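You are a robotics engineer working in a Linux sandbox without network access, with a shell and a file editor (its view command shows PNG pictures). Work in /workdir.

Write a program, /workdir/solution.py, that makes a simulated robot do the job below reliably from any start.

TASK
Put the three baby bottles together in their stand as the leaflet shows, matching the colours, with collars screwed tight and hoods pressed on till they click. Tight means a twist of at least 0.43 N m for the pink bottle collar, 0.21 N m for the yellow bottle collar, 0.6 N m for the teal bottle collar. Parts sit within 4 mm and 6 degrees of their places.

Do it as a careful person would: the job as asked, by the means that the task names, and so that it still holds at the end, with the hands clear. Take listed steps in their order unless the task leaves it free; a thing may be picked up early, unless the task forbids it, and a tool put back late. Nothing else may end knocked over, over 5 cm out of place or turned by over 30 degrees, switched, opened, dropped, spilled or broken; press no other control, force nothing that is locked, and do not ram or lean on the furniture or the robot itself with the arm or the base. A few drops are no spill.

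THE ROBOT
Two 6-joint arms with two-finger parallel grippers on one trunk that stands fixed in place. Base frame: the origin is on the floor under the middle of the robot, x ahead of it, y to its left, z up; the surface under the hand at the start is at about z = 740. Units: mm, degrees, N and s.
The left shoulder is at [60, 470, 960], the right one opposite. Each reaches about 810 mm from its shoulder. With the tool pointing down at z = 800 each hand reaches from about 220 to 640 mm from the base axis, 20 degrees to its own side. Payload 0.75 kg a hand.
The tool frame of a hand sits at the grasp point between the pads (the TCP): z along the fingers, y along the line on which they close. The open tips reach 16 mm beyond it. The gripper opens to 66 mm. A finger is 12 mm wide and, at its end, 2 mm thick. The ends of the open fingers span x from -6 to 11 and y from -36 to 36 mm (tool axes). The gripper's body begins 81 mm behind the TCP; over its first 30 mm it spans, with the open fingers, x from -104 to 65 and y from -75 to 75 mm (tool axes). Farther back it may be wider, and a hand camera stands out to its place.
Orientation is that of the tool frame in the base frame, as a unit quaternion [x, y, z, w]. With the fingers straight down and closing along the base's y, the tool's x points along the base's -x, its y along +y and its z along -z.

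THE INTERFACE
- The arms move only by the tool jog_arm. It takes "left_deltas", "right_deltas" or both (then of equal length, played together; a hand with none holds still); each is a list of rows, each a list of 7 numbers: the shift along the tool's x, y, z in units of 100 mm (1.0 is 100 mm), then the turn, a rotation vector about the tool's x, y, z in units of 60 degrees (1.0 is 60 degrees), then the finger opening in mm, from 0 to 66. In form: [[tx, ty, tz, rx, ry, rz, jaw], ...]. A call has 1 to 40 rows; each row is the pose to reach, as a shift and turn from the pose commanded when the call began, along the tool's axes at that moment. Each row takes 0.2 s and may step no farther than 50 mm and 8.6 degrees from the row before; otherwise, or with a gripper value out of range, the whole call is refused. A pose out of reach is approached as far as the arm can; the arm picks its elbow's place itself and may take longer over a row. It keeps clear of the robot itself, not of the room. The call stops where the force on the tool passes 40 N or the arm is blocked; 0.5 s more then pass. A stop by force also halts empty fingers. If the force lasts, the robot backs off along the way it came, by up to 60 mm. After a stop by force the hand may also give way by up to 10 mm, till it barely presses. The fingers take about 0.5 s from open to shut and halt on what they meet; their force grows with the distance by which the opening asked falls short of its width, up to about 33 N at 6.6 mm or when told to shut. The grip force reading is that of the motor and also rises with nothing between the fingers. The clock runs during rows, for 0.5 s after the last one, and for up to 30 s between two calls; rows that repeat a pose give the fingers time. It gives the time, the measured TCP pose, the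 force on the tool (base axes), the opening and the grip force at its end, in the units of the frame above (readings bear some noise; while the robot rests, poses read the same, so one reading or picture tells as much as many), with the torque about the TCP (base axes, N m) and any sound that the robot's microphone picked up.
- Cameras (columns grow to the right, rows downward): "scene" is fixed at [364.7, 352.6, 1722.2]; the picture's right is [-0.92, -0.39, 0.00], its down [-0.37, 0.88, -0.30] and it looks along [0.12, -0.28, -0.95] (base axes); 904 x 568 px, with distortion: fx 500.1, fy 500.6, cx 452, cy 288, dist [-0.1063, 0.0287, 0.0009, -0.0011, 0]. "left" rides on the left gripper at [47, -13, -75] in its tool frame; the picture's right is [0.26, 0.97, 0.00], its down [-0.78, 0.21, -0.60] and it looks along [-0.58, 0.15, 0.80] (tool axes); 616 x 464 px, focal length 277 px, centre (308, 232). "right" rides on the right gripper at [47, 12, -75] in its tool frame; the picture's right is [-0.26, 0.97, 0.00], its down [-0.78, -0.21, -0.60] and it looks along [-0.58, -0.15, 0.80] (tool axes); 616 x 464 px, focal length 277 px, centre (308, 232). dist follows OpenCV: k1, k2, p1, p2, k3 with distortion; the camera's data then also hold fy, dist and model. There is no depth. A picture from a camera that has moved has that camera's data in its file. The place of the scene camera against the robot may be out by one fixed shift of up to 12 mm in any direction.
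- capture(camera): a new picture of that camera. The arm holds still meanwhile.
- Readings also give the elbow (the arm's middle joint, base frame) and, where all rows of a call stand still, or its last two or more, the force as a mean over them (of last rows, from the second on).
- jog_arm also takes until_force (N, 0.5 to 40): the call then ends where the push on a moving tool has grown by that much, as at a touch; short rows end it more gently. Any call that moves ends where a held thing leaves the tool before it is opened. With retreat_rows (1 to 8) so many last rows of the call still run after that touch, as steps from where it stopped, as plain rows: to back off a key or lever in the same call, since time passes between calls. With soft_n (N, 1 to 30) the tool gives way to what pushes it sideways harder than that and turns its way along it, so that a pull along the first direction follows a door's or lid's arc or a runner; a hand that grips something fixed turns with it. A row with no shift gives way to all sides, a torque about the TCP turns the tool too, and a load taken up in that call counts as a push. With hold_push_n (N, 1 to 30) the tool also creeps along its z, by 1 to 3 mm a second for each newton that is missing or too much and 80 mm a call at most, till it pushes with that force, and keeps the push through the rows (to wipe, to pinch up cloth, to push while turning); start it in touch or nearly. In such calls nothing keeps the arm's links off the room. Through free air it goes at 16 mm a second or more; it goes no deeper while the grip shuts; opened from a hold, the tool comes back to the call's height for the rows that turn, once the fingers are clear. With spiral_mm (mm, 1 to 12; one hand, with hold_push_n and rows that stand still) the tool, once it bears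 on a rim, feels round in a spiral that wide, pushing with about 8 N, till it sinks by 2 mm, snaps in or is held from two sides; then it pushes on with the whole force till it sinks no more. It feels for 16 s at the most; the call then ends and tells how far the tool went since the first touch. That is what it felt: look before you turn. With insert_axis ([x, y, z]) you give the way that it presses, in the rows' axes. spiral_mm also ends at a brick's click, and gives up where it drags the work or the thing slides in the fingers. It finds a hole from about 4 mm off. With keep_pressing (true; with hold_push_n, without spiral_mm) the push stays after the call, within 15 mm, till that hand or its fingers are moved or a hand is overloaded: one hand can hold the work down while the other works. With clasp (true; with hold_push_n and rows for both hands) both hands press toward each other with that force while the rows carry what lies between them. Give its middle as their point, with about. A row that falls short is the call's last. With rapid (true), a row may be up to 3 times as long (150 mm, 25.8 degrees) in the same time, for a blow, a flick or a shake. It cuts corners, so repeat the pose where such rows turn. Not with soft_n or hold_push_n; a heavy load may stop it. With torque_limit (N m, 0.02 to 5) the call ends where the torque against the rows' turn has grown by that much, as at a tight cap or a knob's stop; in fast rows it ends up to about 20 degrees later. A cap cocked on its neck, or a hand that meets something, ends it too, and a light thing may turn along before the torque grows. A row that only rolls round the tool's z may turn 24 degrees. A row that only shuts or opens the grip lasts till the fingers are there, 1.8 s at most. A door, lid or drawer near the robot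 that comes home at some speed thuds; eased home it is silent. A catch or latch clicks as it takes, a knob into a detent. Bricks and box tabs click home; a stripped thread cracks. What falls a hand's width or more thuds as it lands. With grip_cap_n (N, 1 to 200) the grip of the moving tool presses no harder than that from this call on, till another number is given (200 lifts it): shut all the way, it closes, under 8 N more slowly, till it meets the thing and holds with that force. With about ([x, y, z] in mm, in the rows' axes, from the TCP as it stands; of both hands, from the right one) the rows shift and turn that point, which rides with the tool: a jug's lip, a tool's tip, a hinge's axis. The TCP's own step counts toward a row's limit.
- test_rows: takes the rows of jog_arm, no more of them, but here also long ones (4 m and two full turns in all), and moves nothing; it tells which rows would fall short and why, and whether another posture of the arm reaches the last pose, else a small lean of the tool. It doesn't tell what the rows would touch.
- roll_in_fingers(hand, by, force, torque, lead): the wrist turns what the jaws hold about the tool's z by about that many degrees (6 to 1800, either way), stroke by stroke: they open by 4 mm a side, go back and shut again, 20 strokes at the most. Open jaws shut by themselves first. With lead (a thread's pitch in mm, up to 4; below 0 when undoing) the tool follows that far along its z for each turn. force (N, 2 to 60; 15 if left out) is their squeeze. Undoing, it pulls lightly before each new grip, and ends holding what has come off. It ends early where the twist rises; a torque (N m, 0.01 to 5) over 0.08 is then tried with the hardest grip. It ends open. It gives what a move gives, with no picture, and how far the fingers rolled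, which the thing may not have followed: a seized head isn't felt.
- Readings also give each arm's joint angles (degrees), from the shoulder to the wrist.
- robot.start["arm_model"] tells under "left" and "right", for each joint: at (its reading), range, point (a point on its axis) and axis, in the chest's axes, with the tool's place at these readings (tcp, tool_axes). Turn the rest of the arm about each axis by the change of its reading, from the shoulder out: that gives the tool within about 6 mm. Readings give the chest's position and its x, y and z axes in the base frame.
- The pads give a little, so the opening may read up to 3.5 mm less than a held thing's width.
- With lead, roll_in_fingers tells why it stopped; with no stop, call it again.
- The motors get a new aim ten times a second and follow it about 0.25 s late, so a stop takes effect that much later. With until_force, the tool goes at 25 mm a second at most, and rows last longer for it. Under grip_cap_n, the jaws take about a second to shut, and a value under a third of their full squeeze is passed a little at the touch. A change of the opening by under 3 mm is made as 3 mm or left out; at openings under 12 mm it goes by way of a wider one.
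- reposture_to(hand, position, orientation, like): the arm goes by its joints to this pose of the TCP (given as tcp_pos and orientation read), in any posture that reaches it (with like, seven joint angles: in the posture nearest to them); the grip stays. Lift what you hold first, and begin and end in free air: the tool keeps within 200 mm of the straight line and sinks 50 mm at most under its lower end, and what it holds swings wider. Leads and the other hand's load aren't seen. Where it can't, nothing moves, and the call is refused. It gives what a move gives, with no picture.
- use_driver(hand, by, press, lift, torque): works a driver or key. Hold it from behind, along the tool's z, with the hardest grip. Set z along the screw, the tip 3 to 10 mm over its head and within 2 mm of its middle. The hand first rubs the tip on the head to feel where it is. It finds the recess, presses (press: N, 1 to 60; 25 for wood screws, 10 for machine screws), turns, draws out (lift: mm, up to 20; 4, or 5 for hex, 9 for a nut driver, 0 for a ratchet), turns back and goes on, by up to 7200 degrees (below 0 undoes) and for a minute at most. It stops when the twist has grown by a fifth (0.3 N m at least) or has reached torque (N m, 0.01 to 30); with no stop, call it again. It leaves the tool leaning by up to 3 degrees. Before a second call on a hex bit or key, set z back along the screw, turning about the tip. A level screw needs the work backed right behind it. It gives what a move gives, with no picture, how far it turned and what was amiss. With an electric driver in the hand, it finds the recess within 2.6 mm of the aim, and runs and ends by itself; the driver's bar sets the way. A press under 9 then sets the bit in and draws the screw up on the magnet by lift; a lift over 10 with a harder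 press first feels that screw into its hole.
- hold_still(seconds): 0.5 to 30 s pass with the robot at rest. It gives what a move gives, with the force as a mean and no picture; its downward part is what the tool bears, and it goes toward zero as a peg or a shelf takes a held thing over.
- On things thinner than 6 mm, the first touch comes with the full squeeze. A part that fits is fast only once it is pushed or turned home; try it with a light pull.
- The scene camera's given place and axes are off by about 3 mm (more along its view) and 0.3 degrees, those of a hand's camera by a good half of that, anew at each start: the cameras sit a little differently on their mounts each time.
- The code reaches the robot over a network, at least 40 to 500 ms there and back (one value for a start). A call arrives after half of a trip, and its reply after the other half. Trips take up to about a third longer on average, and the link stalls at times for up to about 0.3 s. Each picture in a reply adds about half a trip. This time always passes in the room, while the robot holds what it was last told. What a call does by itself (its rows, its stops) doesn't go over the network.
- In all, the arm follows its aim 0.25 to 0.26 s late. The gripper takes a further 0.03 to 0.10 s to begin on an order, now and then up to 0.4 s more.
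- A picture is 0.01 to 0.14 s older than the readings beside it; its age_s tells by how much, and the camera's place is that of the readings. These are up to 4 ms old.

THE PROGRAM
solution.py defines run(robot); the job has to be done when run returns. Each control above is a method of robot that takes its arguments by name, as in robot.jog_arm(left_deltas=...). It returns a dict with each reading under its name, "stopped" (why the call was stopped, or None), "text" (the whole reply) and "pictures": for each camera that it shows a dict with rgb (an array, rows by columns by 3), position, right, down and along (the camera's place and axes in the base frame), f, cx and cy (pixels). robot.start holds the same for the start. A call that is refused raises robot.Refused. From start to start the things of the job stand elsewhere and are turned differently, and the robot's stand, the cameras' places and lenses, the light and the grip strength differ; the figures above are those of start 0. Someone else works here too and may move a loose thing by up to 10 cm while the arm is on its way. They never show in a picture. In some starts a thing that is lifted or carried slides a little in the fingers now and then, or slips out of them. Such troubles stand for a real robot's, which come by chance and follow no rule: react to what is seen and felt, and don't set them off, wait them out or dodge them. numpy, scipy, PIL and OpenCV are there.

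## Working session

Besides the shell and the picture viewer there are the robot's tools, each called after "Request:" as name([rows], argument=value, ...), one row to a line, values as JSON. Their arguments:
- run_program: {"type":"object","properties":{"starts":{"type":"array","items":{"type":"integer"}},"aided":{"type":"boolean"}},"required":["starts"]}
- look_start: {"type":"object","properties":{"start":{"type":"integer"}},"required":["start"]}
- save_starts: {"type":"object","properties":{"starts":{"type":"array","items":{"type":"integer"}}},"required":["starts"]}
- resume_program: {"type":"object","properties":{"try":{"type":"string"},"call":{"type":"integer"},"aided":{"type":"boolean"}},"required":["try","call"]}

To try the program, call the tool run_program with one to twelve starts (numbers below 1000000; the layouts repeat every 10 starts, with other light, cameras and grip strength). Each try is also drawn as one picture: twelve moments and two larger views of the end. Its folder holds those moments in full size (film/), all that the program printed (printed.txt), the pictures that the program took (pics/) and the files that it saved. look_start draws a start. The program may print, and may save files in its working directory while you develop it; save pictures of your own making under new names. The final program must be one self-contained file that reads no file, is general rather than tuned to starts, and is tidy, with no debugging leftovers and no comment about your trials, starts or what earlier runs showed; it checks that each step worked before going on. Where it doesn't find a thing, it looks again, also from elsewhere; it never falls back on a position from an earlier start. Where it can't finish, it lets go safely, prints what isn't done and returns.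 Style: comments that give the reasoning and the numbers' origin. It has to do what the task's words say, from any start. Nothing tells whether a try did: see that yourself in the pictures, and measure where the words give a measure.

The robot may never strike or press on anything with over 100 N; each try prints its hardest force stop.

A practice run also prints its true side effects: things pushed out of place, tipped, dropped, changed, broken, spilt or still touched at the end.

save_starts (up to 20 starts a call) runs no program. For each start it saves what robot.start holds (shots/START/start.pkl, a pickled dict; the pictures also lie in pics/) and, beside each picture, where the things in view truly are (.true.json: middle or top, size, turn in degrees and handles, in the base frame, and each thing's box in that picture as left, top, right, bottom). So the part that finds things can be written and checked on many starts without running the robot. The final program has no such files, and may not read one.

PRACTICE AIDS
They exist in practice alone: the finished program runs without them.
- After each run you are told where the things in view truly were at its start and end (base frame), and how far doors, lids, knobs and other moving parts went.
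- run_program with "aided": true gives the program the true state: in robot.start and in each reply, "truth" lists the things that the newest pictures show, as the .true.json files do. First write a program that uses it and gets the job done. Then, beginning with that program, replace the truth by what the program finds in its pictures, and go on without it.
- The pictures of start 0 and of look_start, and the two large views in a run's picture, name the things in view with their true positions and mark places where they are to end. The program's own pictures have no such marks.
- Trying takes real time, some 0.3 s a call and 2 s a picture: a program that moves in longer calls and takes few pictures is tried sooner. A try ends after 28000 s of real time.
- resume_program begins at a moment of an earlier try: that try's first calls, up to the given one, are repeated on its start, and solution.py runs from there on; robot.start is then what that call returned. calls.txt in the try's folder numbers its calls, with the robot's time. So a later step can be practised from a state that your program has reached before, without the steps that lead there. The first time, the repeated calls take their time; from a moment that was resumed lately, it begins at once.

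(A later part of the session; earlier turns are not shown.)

View /tmp/m0.png

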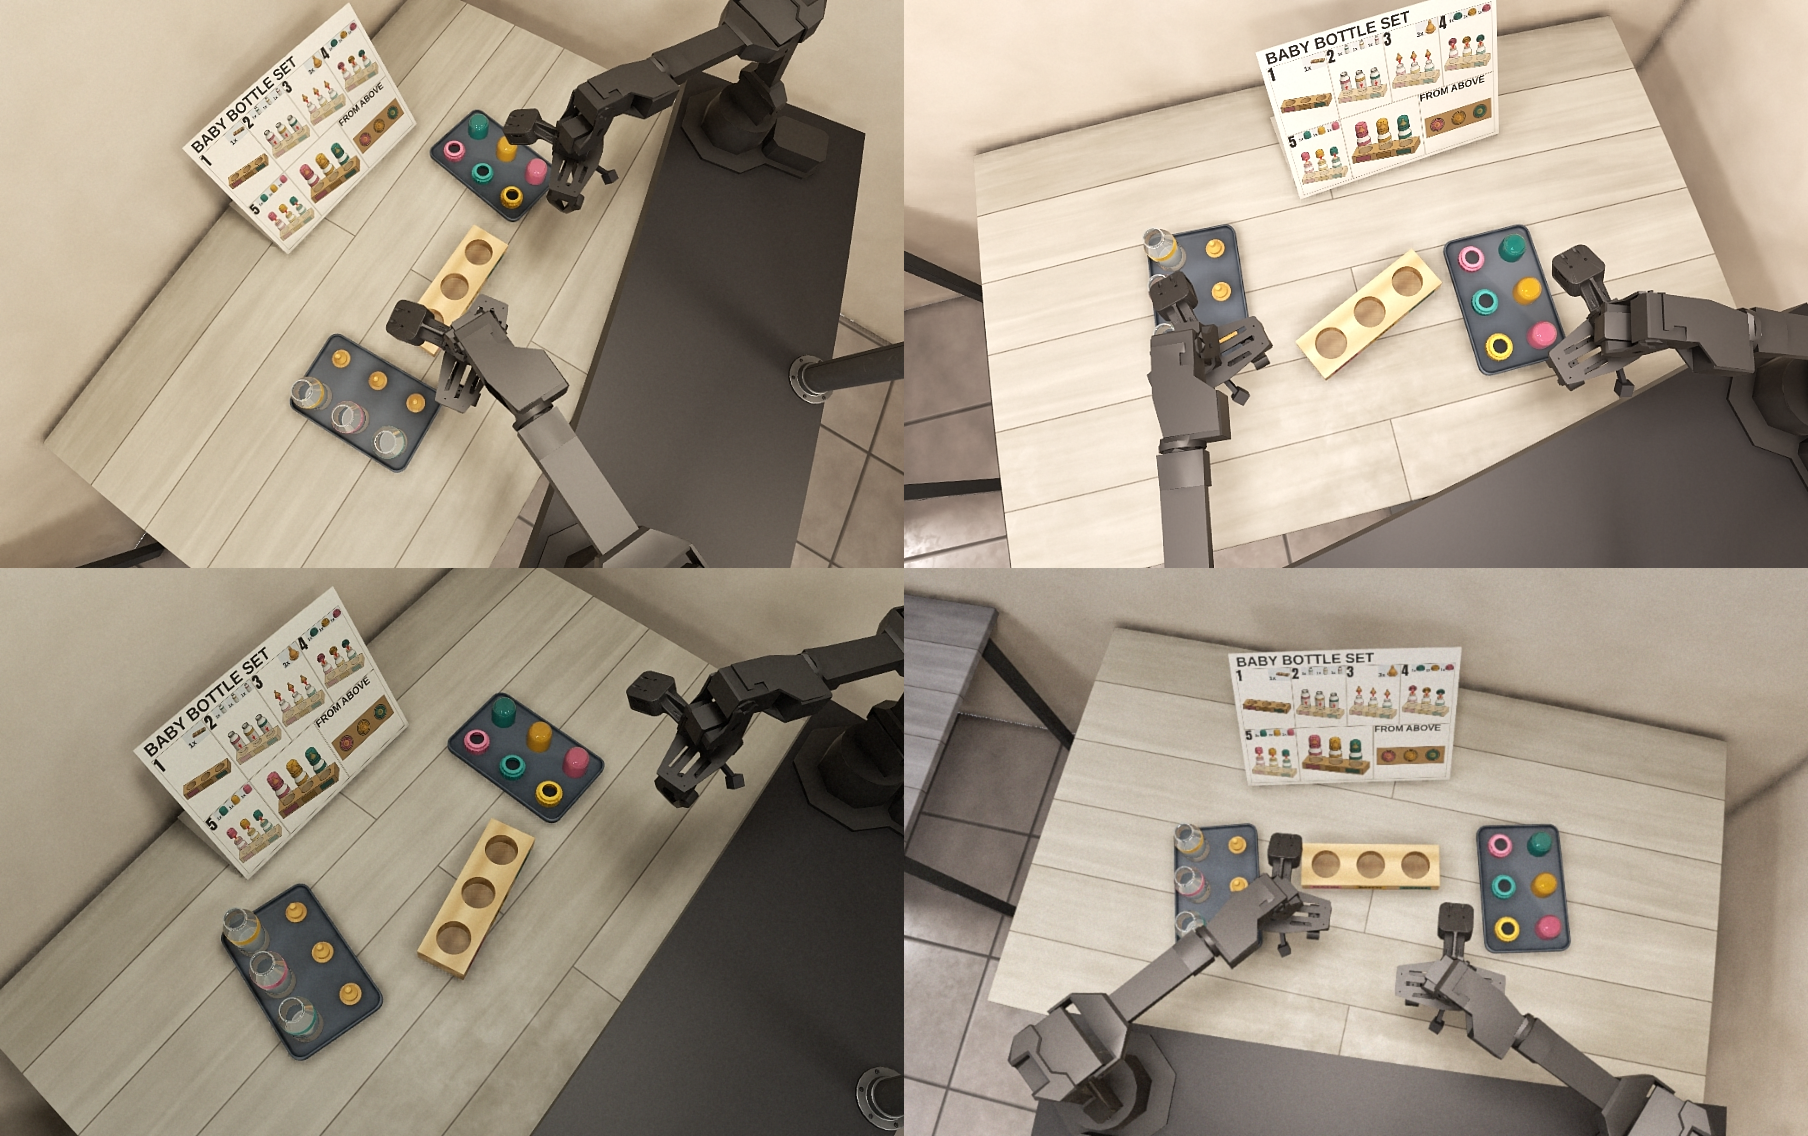

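View /tmp/m1.png

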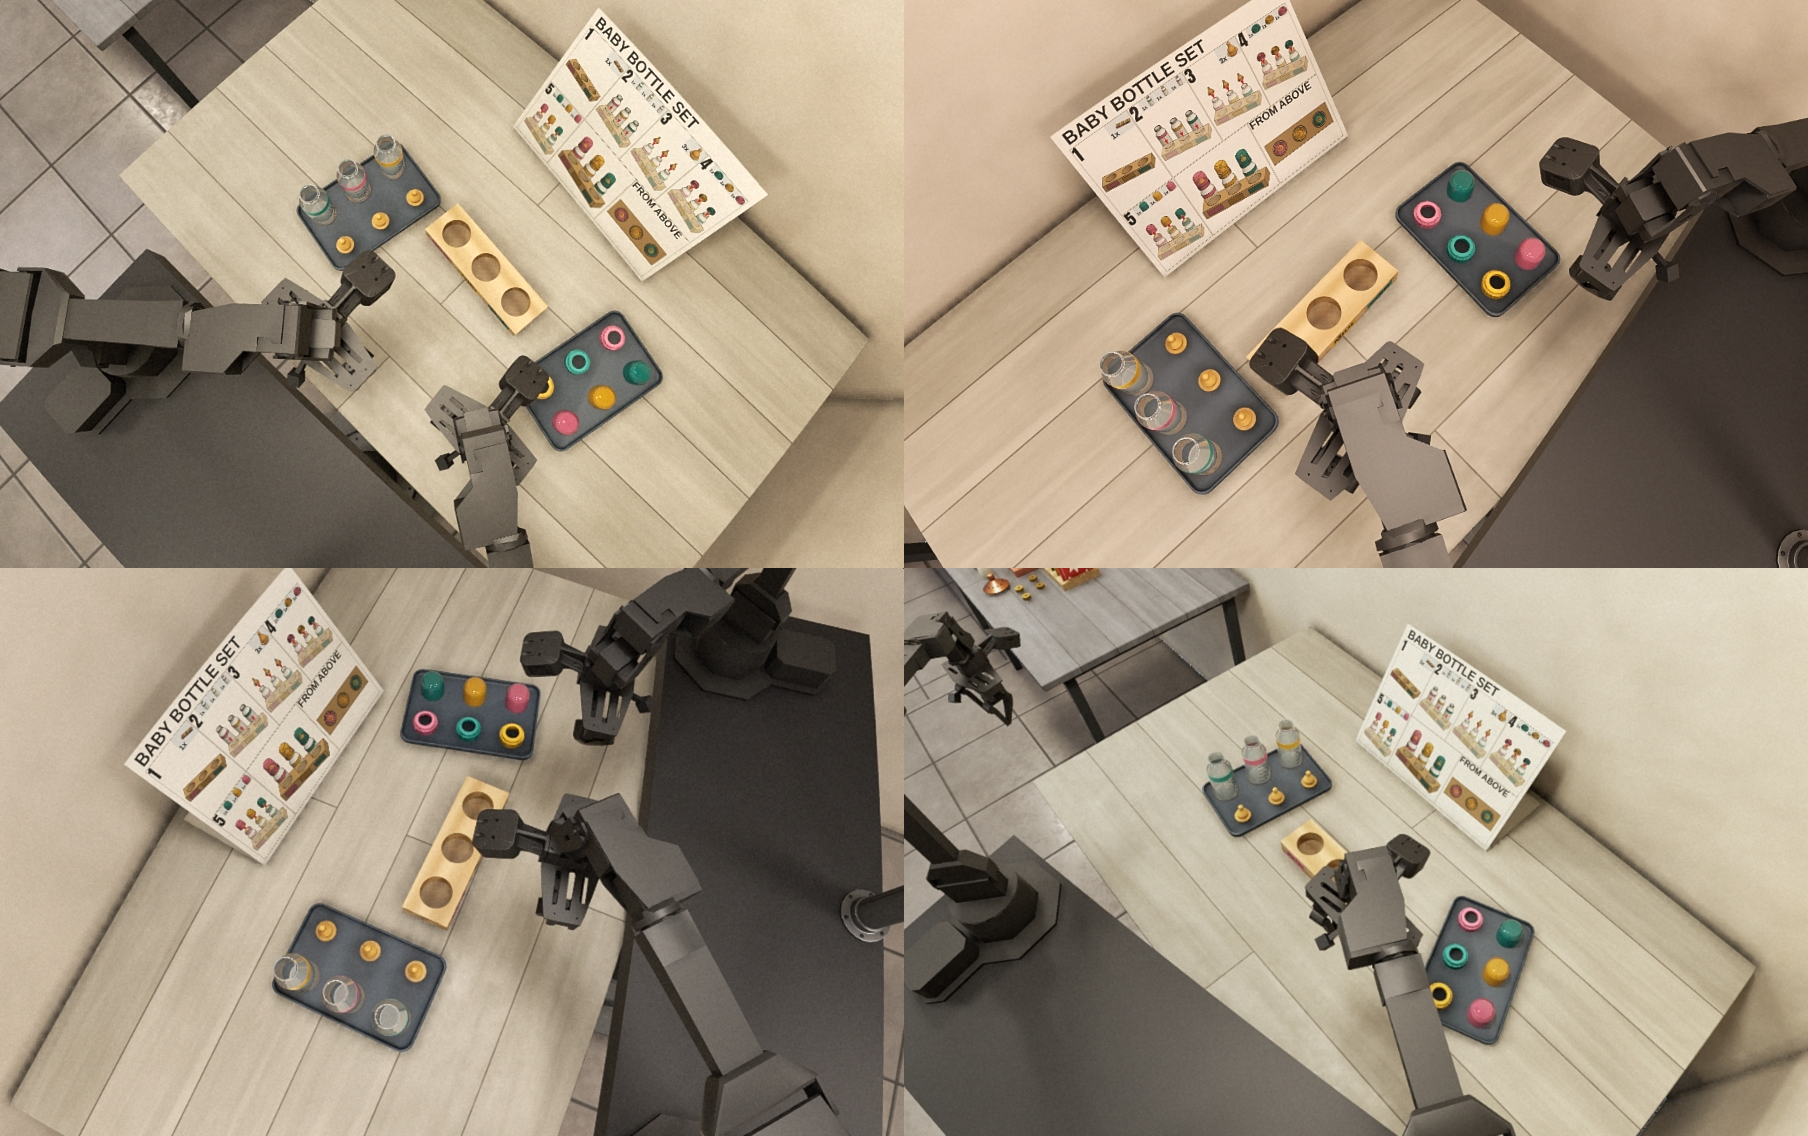

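View /tmp/m2.png

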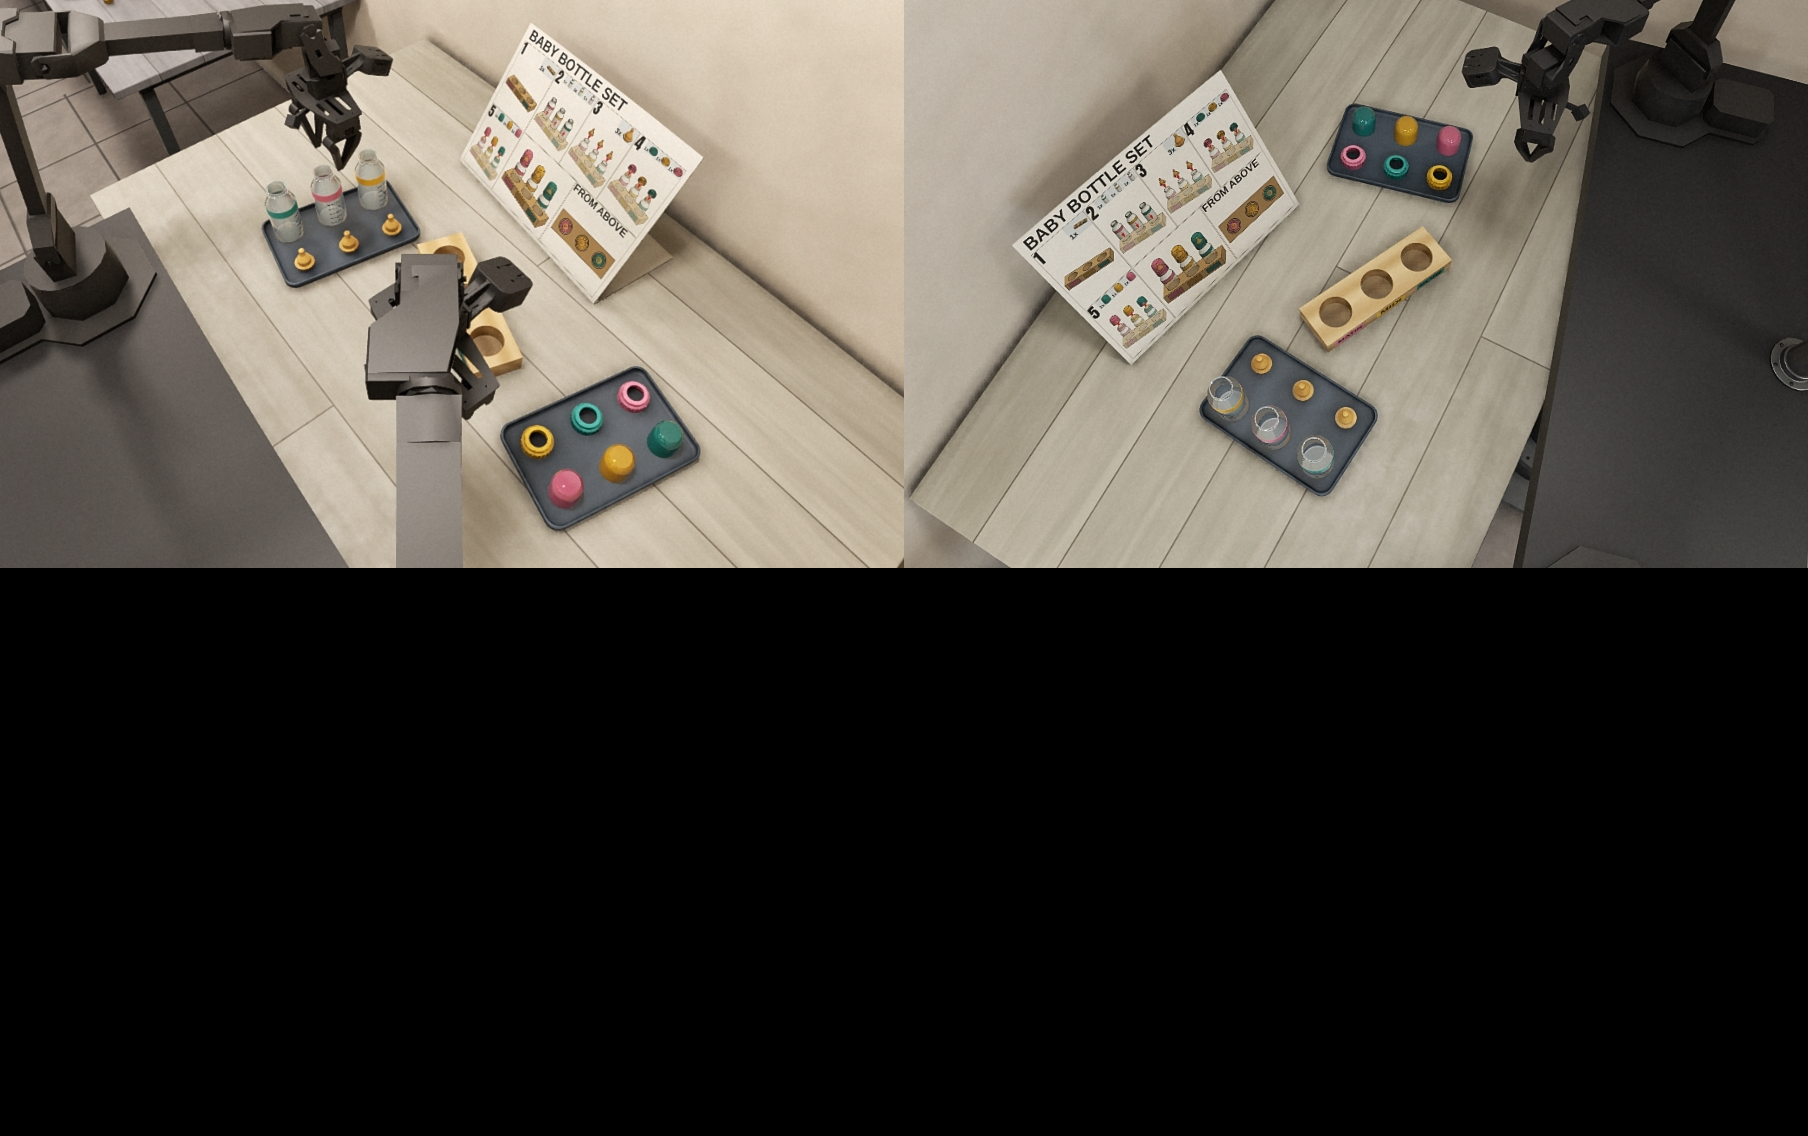

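```bash
mkdir -p /workdir/dev && cd /workdir && cat > dev/base0.py <<'EOF'
import numpy as np, pickle, time
from scipy.spatial.transform import Rotation as Rot
DOWN=np.array([[-1.,0,0],[0,1,0],[0,0,-1]])
def Rz(d): return Rot.from_euler('z',d,degrees=True).as_matrix()
def Ry(d): return Rot.from_euler('y',d,degrees=True).as_matrix()
def Rx(d): return Rot.from_euler('x',d,degrees=True).as_matrix()
LOG=[]
class Arm:
    def __init__(s,robot,name):
        s.robot=robot; s.name=name; s.read(robot.start); s.cp=s.p.copy(); s.cR=s.R.copy(); s.jaw=66
    def read(s,r):
        n=s.name; s.r=r
        s.p=np.array(r[n+'_tcp_pos'],float); s.R=Rot.from_quat(r[n+'_orientation']).as_matrix()
        s.F=np.array(r[n+'_wrist_force']); s.T=np.array(r[n+'_wrist_torque']); s.gap=r[n+'_finger_gap']; s.q=r[n+'_joint angles']
    def rows(s,p,R,jaw,step=30,turn=7,hold=1):
        d=s.cR.T@(np.array(p,float)-s.cp); w=Rot.from_matrix(s.cR.T@R).as_rotvec(degrees=True)
        n=max(1,int(np.ceil(max(np.linalg.norm(d)/step,np.linalg.norm(w)/turn))))
        return [[*(d*min(k,n)/n/100),*(w*min(k,n)/n/60),jaw] for k in range(1,n+1+hold)]
    def go(s,p,R=None,jaw=None,step=30,turn=7,hold=1,tag='',**kw):
        R=s.cR if R is None else R; s.jaw=s.jaw if jaw is None else jaw
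        rows=s.rows(p,R,s.jaw,step,turn,hold)
        r=s.robot.jog_arm(**{s.name+'_deltas':[[float(x) for x in w] for w in rows]},**kw)
        s.cp=np.array(p,float); s.cR=R; s.read(r)
        print(s.name,tag,'t',r['clock'],'cmd',s.cp.round(1),'err',(s.p-s.cp).round(1),'rot',Rot.from_matrix(s.R@R.T).as_rotvec(degrees=True).round(1),'F',s.F,'T',s.T,'gap',s.gap,'q',s.q,r['stopped'],list(r.get('pictures',{})))
        return r
def snap(robot,cam,tag):
    r=robot.capture(camera=cam); LOG.append((tag,cam,r)); return r
def dump():
    pickle.dump(LOG,open('log.pkl','wb'))
EOF
cat > dev/e1.py <<'EOF'
def run(robot):
    L=Arm(robot,'left'); R=Arm(robot,'right')
    r=R.go([300,-400,1000],DOWN); print(r['text'])
    r=L.go([300,450,1000],DOWN)
    r=snap(robot,'scene','s'); print(r['text'])
    L.go([520,60,1020],Ry(-30)@DOWN); snap(robot,'left','leaf')
    L.go([600,80,1000],Ry(-30)@DOWN); snap(robot,'left','leaf')
    L.go([600,-20,1000],Ry(-30)@DOWN); snap(robot,'left','leaf')
    L.go([478,73,900],DOWN); snap(robot,'left','stand')
    L.go([478,73,830],DOWN); snap(robot,'left','stand')
    L.go([400,73,800],Ry(-30)@DOWN); snap(robot,'left','stand')
    L.go([400,200,950],DOWN)
    L.go([458,309,900],DOWN); snap(robot,'left','teat')
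    L.go([468,392,950],DOWN); snap(robot,'left','bottle')
    L.go([468,392,900],DOWN); snap(robot,'left','bottle')
    L.go([350,392,900],Ry(-40)@DOWN); snap(robot,'left','bottle')
    L.go([380,380,830],Ry(-50)@DOWN); snap(robot,'left','bottle')
    L.go([380,300,790],Ry(-40)@DOWN); snap(robot,'left','teat')
    L.go([350,400,1000],DOWN)
    R.go([445,-169,900],DOWN); snap(robot,'right','collar')
    R.go([445,-169,820],DOWN); snap(robot,'right','collar')
    R.go([380,-169,790],Ry(-40)@DOWN); snap(robot,'right','collar')
    R.go([360,-240,790],Ry(-40)@DOWN); snap(robot,'right','hood')
    R.go([360,-240,950],DOWN)
    dump()
EOF
cat dev/base0.py dev/e1.py > solution.py
```

```text
(no output)
```

Request:
run_program(starts=[0], aided=true)

```text
start 0: the program ran to its end; ended at 43 s after 38 calls; force stops 0; side effects: none; picture: runs/002_start0/film.png
truly, at the start (base frame, mm): wooden bottle stand middle [478.0, 73.0, 758.0], turned -101.0 degrees; pink baby bottle middle [553.0, 382.0, 804.0], turned -97.0 degrees; bottle teat middle [458.0, 309.0, 766.0], turned -97.0 degrees; yellow baby bottle middle [637.0, 372.0, 804.0], turned -72.0 degrees; bottle teat middle [543.0, 299.0, 766.0], turned -97.0 degrees; teal baby bottle middle [468.0, 392.0, 804.0], turned -47.0 degrees; bottle teat middle [627.0, 289.0, 766.0], turned -97.0 degrees; pink bottle collar middle [605.0, -228.0, 755.0], turned -110.0 degrees; pink bottle hood middle [418.0, -244.0, 766.0], turned -110.0 degrees; yellow bottle collar middle [445.0, -169.0, 755.0], turned -110.0 degrees; yellow bottle hood middle [497.0, -274.0, 766.0], turned -110.0 degrees; teal bottle collar middle [525.0, -199.0, 755.0], turned -110.0 degrees; teal bottle hood middle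 [577.0, -303.0, 766.0], turned -110.0 degrees; drying tray middle [548.0, 342.0, 747.0], turned -97.0 degrees; drying tray middle [511.0, -236.0, 747.0], turned -110.0 degrees
truly, at the end (base frame, mm): wooden bottle stand middle [478.0, 73.0, 758.0], turned -101.0 degrees; pink baby bottle middle [553.0, 382.0, 804.0], turned -97.0 degrees; bottle teat middle [458.0, 309.0, 766.0], turned -97.0 degrees; yellow baby bottle middle [637.0, 372.0, 804.0], turned -72.0 degrees; bottle teat middle [543.0, 299.0, 766.0], turned -97.0 degrees; teal baby bottle middle [468.0, 392.0, 804.0], turned -47.0 degrees; bottle teat middle [627.0, 289.0, 766.0], turned -97.0 degrees; pink bottle collar middle [605.0, -228.0, 755.0], turned -110.0 degrees; pink bottle hood middle [418.0, -244.0, 766.0], turned -110.0 degrees; yellow bottle collar middle [445.0, -169.0, 755.0], turned -110.0 degrees; yellow bottle hood middle [497.0, -274.0, 766.0], turned -110.0 degrees; teal bottle collar middle [525.0, -199.0, 755.0], turned -110.0 degrees; teal bottle hood middle [577.0, -303.0, 766.0], turned -110.0 degrees; drying tray middle [511.0, -236.0, 747.0], turned -110.0 degrees
00.] err [-45.3  91.6   1.2] rot [1.2 0.5 0.3] F [ 4.3 -5.7 -4. ] T [0.07 0.01 0.1 ] gap 65.9 q [57.6, 24.4, 0.0, 116.7, -50.2, 33.6, 98.9] None []
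left  t 20.2 cmd [400. 200. 950.] err [-48.6  90.3   0.4] rot [0.8 1.4 0. ] F [-1.  -0.7 -5. ] T [-0.04 -0.16 -0.01] gap 65.9 q [31.6, 1.7, 0.0, 109.5, 0.0, 70.5, 31.5] None []
left  t 22.0 cmd [458. 309. 900.] err [-46.8  87.6  13.1] rot [-0.5 -0.2 -0.1] F [-3.4  0.6  2.5] T [ 0.1   0.17 -0.01] gap 65.9 q [11.6, 6.3, 0.0, 111.3, 0.4, 62.3, 11.3] None []
left  t 23.8 cmd [468. 392. 950.] err [-49.2  87.1  -2.1] rot [-0.5  1.8 -0.1] F [ 0.4 -0.3 -5.4] T [ 0.09 -0.14 -0.01] gap 65.9 q [-1.7, 5.0, 0.0, 105.8, 0.5, 71.3, -2.0] None []
left  t 25.2 cmd [468. 392. 900.] err [-45.   87.8  14.2] rot [-0.5 -0.5  0. ] F [0.3 0.8 3.1] T [ 0.    0.13 -0.03] gap 65.9 q [-1.8, 6.8, 0.0, 110.4, 0.6, 62.4, -2.1] None []
left  t 27.4 cmd [350. 392. 900.] err [-46.2  86.9   8.5] rot [-0.6  0.3 -0.3] F [ 6.1 -0.4  0.1] T [-0.03  0.19 -0.04] gap 65.9 q [-5.7, -35.5, 0.0, 161.5, 16.8, 15.1, -20.6] None []
left  t 28.7 cmd [380. 380. 830.] err [-65.7  96.   66.8] rot [-0.2  6.5 -0.4] F [-0.2  2.3  3.4] T [-0.07  0.1  -0.09] gap 65.9 q [-3.6, -30.2, 0.0, 164.0, 44.6, 4.0, -47.3] None []
left  t 29.8 cmd [380. 300. 790.] err [-65.9 172.2 103.7] rot [-0.8 -3.3 -0.2] F [0.  2.5 3.1] T [-0.05  0.13 -0.12] gap 65.9 q [-2.2, -29.4, 0.0, 164.2, 46.6, 3.0, -47.9] None []
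left  t 32.6 cmd [ 350.  400. 1000.] err [-78.9 172.1  95.4] rot [-1.1 -2.7  0. ] F [-4.1 -2.5 -4.8] T [ 0.04 -0.15  0.04] gap 65.9 q [-27.7, -24.4, 0.0, 107.3, 2.3, 95.3, -27.6] None []
right  t 35.4 cmd [ 445. -169.  900.] err [-1.9  0.   2.3] rot [ 0.5 -0.1  0. ] F [-7.7 -7.2 -0.7] T [ 0.16 -0.12  0.  ] gap 65.9 q [38.0, 29.5, 0.0, 77.9, 0.4, 72.2, 37.8] None []
right  t 37.0 cmd [ 445. -169.  820.] err [1.7 2.5 8.6] rot [ 0.8 -0.6 -0.1] F [1.4 1.5 3.2] T [-0.09  0.2  -0.02] gap 65.9 q [38.0, 35.7, 0.0, 82.2, 0.3, 61.2, 37.9] None []
right  t 39.2 cmd [ 380. -169.  790.] err [ 1.8  1.6 -0.2] rot [ 0.3  0.3 -0.1] F [ 1.8  2.6 -2.3] T [0.09 0.11 0.09] gap 65.9 q [57.3, 28.5, 0.0, 118.5, -76.7, 33.4, 124.4] None []
right  t 40.9 cmd [ 360. -240.  790.] err [ 0.1  1.1 -4.3] rot [-0.5  0.4  0.1] F [ 1.9  5.7 -6. ] T [-0.09 -0.15 -0.11] gap 65.9 q [53.4, 22.5, 0.0, 133.9, -93.8, 31.1, 140.3] None []
right  t 43.1 cmd [ 360. -240.  950.] err [-1.8  0.   0.1] rot [ 0.5 -0.1  0. ] F [-5.4 -3.4 -2.8] T [ 0.08 -0.2  -0.01] gap 65.9 q [37.5, 6.5, 0.0, 103.2, 0.3, 70.0, 37.4] None []
```

```bash
cd /workdir/runs/002_start0; ls . pics film; cut -c1-330 printed.txt | head -90; head -5 calls.txt | cut -c1-400
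```

```text
.:
calls.txt
film
film.png
log.pkl
pics
printed.txt
solution.py

film:
00_0s.png
01_5s.png
02_6s.png
03_6s.png
04_11s.png
05_16s.png
06_22s.png
07_27s.png
08_33s.png
09_33s.png
10_39s.png
11_43s.png

pics:
000_left.json
000_left.png
000_right.json
000_right.png
000_scene.json
000_scene.png
004_scene.json
004_scene.png
006_left.json
006_left.png
009_left.json
009_left.png
011_left.json
011_left.png
013_left.json
013_left.png
016_left.json
016_left.png
018_left.json
018_left.png
022_left.json
022_left.png
024_left.json
024_left.png
026_left.json
026_left.png
029_left.json
029_left.png
031_left.json
031_left.png
033_left.json
033_left.png
037_right.json
037_right.png
039_right.json
039_right.png
042_right.json
042_right.png
044_right.json
044_right.png
right  t 3.0 cmd [ 300. -400. 1000.] err [ 2.2  1.8 -1.7] rot [0.5 0.2 0. ] F [6.9 3.6 0.8] T [ 0.   -0.18 -0.01] gap 65.9 q [16.1, -18.7, 0.0, 121.3, 0.6, 77.6, 15.9] None []
clock: 3.0
left_tcp_pos: [383.2, 240.5, 997.0]
left_orientation: [0.0, 1.0, 0.004, -0.004]
left_wrist_force: [-1.3, -1.0, -0.7]
left_wrist_torque: [0.0, -0.02, 0.02]
left_finger_gap: 65.9
left_grip_force: 0.0
left_joint angles: [35.4, 8.5, 0.0, 91.3, 0.0, 80.9, 35.4]
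left_elbow: [144.0, 410.0, 1248.1]
right_tcp_pos: [302.2, -398.2, 998.3]
right_orientation: [0.0, 1.0, 0.004, -0.002]
right_wrist_force: [6.9, 3.6, 0.8]
right_wrist_torque: [0.0, -0.18, -0.01]
right_finger_gap: 65.9
right_grip_force: 0.1
right_joint angles: [16.1, -18.7, 0.0, 121.3, 0.6, 77.6, 15.9]
right_elbow: [22.1, -481.0, 1263.0]
right joints allow a turn about the tool's z of: [160.0, -190.0]
chest position: [0.1, -0.0, 959.9]
chest axes: [[1.0, 0.0, 0.0], [0.0, 1.0, 0.0], [0.0, 0.0, 1.0]]
left  t 5.4 cmd [ 300.  450. 1000.] err [ 2.4 -0.3 -1.9] rot [-0.5  0.2  0.2] F [ 6.9 -1.2  0.9] T [ 0.04 -0.16  0.01] gap 65.9 q [4.5, -20.5, 0.0, 122.8, 0.4, 78.0, 4.5] None []
taken
left  t 9.4 cmd [ 520.   60. 1020.] err [-0.5  0.5  1.1] rot [0.1 0.1 0.1] F [-10.4  13.1  -5.2] T [-0.19 -0.06 -0.04] gap 65.9 q [48.7, 44.2, 0.0, 34.1, -22.3, 81.7, 48.1] None []
left  t 10.7 cmd [ 600.   80. 1000.] err [-46.9 -11.8  16.9] rot [-0.3 -0.6  0.1] F [-3.3  2.4  0.7] T [-0.11 -0.18 -0.03] gap 65.9 q [45.7, 55.1, 0.0, 14.2, -21.1, 88.3, 42.1] None []
left  t 11.7 cmd [ 600.  -20. 1000.] err [-47.1  88.6  11.7] rot [ 0.2 -0.   0.1] F [-2.9  3.6 -0.7] T [-0.09 -0.11 -0.04] gap 65.9 q [45.6, 55.6, 0.0, 14.0, -21.1, 88.7, 42.0] None []
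left  t 14.2 cmd [478.  73. 900.] err [-47.8  88.8  -3. ] rot [1.1 1.  0.1] F [ 8.2 -7.1 -2. ] T [0.05 0.02 0.02] gap 65.9 q [39.9, 30.1, 0.0, 77.9, -0.2, 73.6, 40.0] None []
left  t 15.8 cmd [478.  73. 830.] err [-44.7  86.8  16.7] rot [-0.3 -0.5  0.1] F [ 2.  -1.2  3.3] T [ 0.15  0.12 -0.01] gap 65.9 q [39.7, 33.2, 0.0, 83.0, 0.0, 63.3, 39.7] None []
left  t 17.8 cmd [400.  73. 800.] err [-45.3  91.6   1.2] rot [1.2 0.5 0.3] F [ 4.3 -5.7 -4. ] T [0.07 0.01 0.1 ] gap 65.9 q [57.6, 24.4, 0.0, 116.7, -50.2, 33.6, 98.9] None []
left  t 20.2 cmd [400. 200. 950.] err [-48.6  90.3   0.4] rot [0.8 1.4 0. ] F [-1.  -0.7 -5. ] T [-0.04 -0.16 -0.01] gap 65.9 q [31.6, 1.7, 0.0, 109.5, 0.0, 70.5, 31.5] None []
left  t 22.0 cmd [458. 309. 900.] err [-46.8  87.6  13.1] rot [-0.5 -0.2 -0.1] F [-3.4  0.6  2.5] T [ 0.1   0.17 -0.01] gap 65.9 q [11.6, 6.3, 0.0, 111.3, 0.4, 62.3, 11.3] None []
left  t 23.8 cmd [468. 392. 950.] err [-49.2  87.1  -2.1] rot [-0.5  1.8 -0.1] F [ 0.4 -0.3 -5.4] T [ 0.09 -0.14 -0.01] gap 65.9 q [-1.7, 5.0, 0.0, 105.8, 0.5, 71.3, -2.0] None []
left  t 25.2 cmd [468. 392. 900.] err [-45.   87.8  14.2] rot [-0.5 -0.5  0. ] F [0.3 0.8 3.1] T [ 0.    0.13 -0.03] gap 65.9 q [-1.8, 6.8, 0.0, 110.4, 0.6, 62.4, -2.1] None []
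left  t 27.4 cmd [350. 392. 900.] err [-46.2  86.9   8.5] rot [-0.6  0.3 -0.3] F [ 6.1 -0.4  0.1] T [-0.03  0.19 -0.04] gap 65.9 q [-5.7, -35.5, 0.0, 161.5, 16.8, 15.1, -20.6] None []
left  t 28.7 cmd [380. 380. 830.] err [-65.7  96.   66.8] rot [-0.2  6.5 -0.4] F [-0.2  2.3  3.4] T [-0.07  0.1  -0.09] gap 65.9 q [-3.6, -30.2, 0.0, 164.0, 44.6, 4.0, -47.3] None []
left  t 29.8 cmd [380. 300. 790.] err [-65.9 172.2 103.7] rot [-0.8 -3.3 -0.2] F [0.  2.5 3.1] T [-0.05  0.13 -0.12] gap 65.9 q [-2.2, -29.4, 0.0, 164.2, 46.6, 3.0, -47.9] None []
left  t 32.6 cmd [ 350.  400. 1000.] err [-78.9 172.1  95.4] rot [-1.1 -2.7  0. ] F [-4.1 -2.5 -4.8] T [ 0.04 -0.15  0.04] gap 65.9 q [-27.7, -24.4, 0.0, 107.3, 2.3, 95.3, -27.6] None []
right  t 35.4 cmd [ 445. -169.  900.] err [-1.9  0.   2.3] rot [ 0.5 -0.1  0. ] F [-7.7 -7.2 -0.7] T [ 0.16 -0.12  0.  ] gap 65.9 q [38.0, 29.5, 0.0, 77.9, 0.4, 72.2, 37.8] None []
right  t 37.0 cmd [ 445. -169.  820.] err [1.7 2.5 8.6] rot [ 0.8 -0.6 -0.1] F [1.4 1.5 3.2] T [-0.09  0.2  -0.02] gap 65.9 q [38.0, 35.7, 0.0, 82.2, 0.3, 61.2, 37.9] None []
right  t 39.2 cmd [ 380. -169.  790.] err [ 1.8  1.6 -0.2] rot [ 0.3  0.3 -0.1] F [ 1.8  2.6 -2.3] T [0.09 0.11 0.09] gap 65.9 q [57.3, 28.5, 0.0, 118.5, -76.7, 33.4, 124.4] None []
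right  t 40.9 cmd [ 360. -240.  790.] err [ 0.1  1.1 -4.3] rot [-0.5  0.4  0.1] F [ 1.9  5.7 -6. ] T [-0.09 -0.15 -0.11] gap 65.9 q [53.4, 22.5, 0.0, 133.9, -93.8, 31.1, 140.3] None []
right  t 43.1 cmd [ 360. -240.  950.] err [-1.8  0.   0.1] rot [ 0.5 -0.1  0. ] F [-5.4 -3.4 -2.8] T [ 0.08 -0.2  -0.01] gap 65.9 q [37.5, 6.5, 0.0, 103.2, 0.3, 70.0, 37.4] None []
1 3.0 s jog_arm
2 5.4 s jog_arm
3 5.5 s capture
4 9.4 s jog_arm
5 9.6 s capture
```

```bash
cd /workdir; cat > dev/mont.py <<'EOF'
import sys
from PIL import Image, ImageDraw
def mont(files,out,cols=3,scale=1.0,crop=None):
    ims=[Image.open(f).convert('RGB') for f in files]
    if crop: ims=[i.crop(crop) for i in ims]
    ims=[i.resize((int(i.width*scale),int(i.height*scale)),Image.LANCZOS) for i in ims]
    w=max(i.width for i in ims); h=max(i.height for i in ims)
    W=Image.new('RGB',(w*cols,h*((len(ims)+cols-1)//cols)))
    for j,i in enumerate(ims):
        ImageDraw.Draw(i).text((3,3),files[j].split('/')[-1],fill=(255,0,255))
        W.paste(i,((j%cols)*w,(j//cols)*h))
    W.save(out)
if __name__=='__main__':
    mont(sys.argv[4:],sys.argv[1],int(sys.argv[2]),float(sys.argv[3]))
EOF
python3 -c "
from PIL import Image
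i=Image.open('runs/002_start0/pics/009_left.png').rotate(180); i.resize((1848,1392),Image.LANCZOS).save('/tmp/a.png')"
P=runs/002_start0/pics; python3 dev/mont.py /tmp/b.png 3 1 $P/013_left.png $P/016_left.png $P/018_left.png $P/022_left.png $P/026_left.png $P/037_right.png $P/039_right.png $P/042_right.png $P/044_right.png
```

```text
(no output)
```

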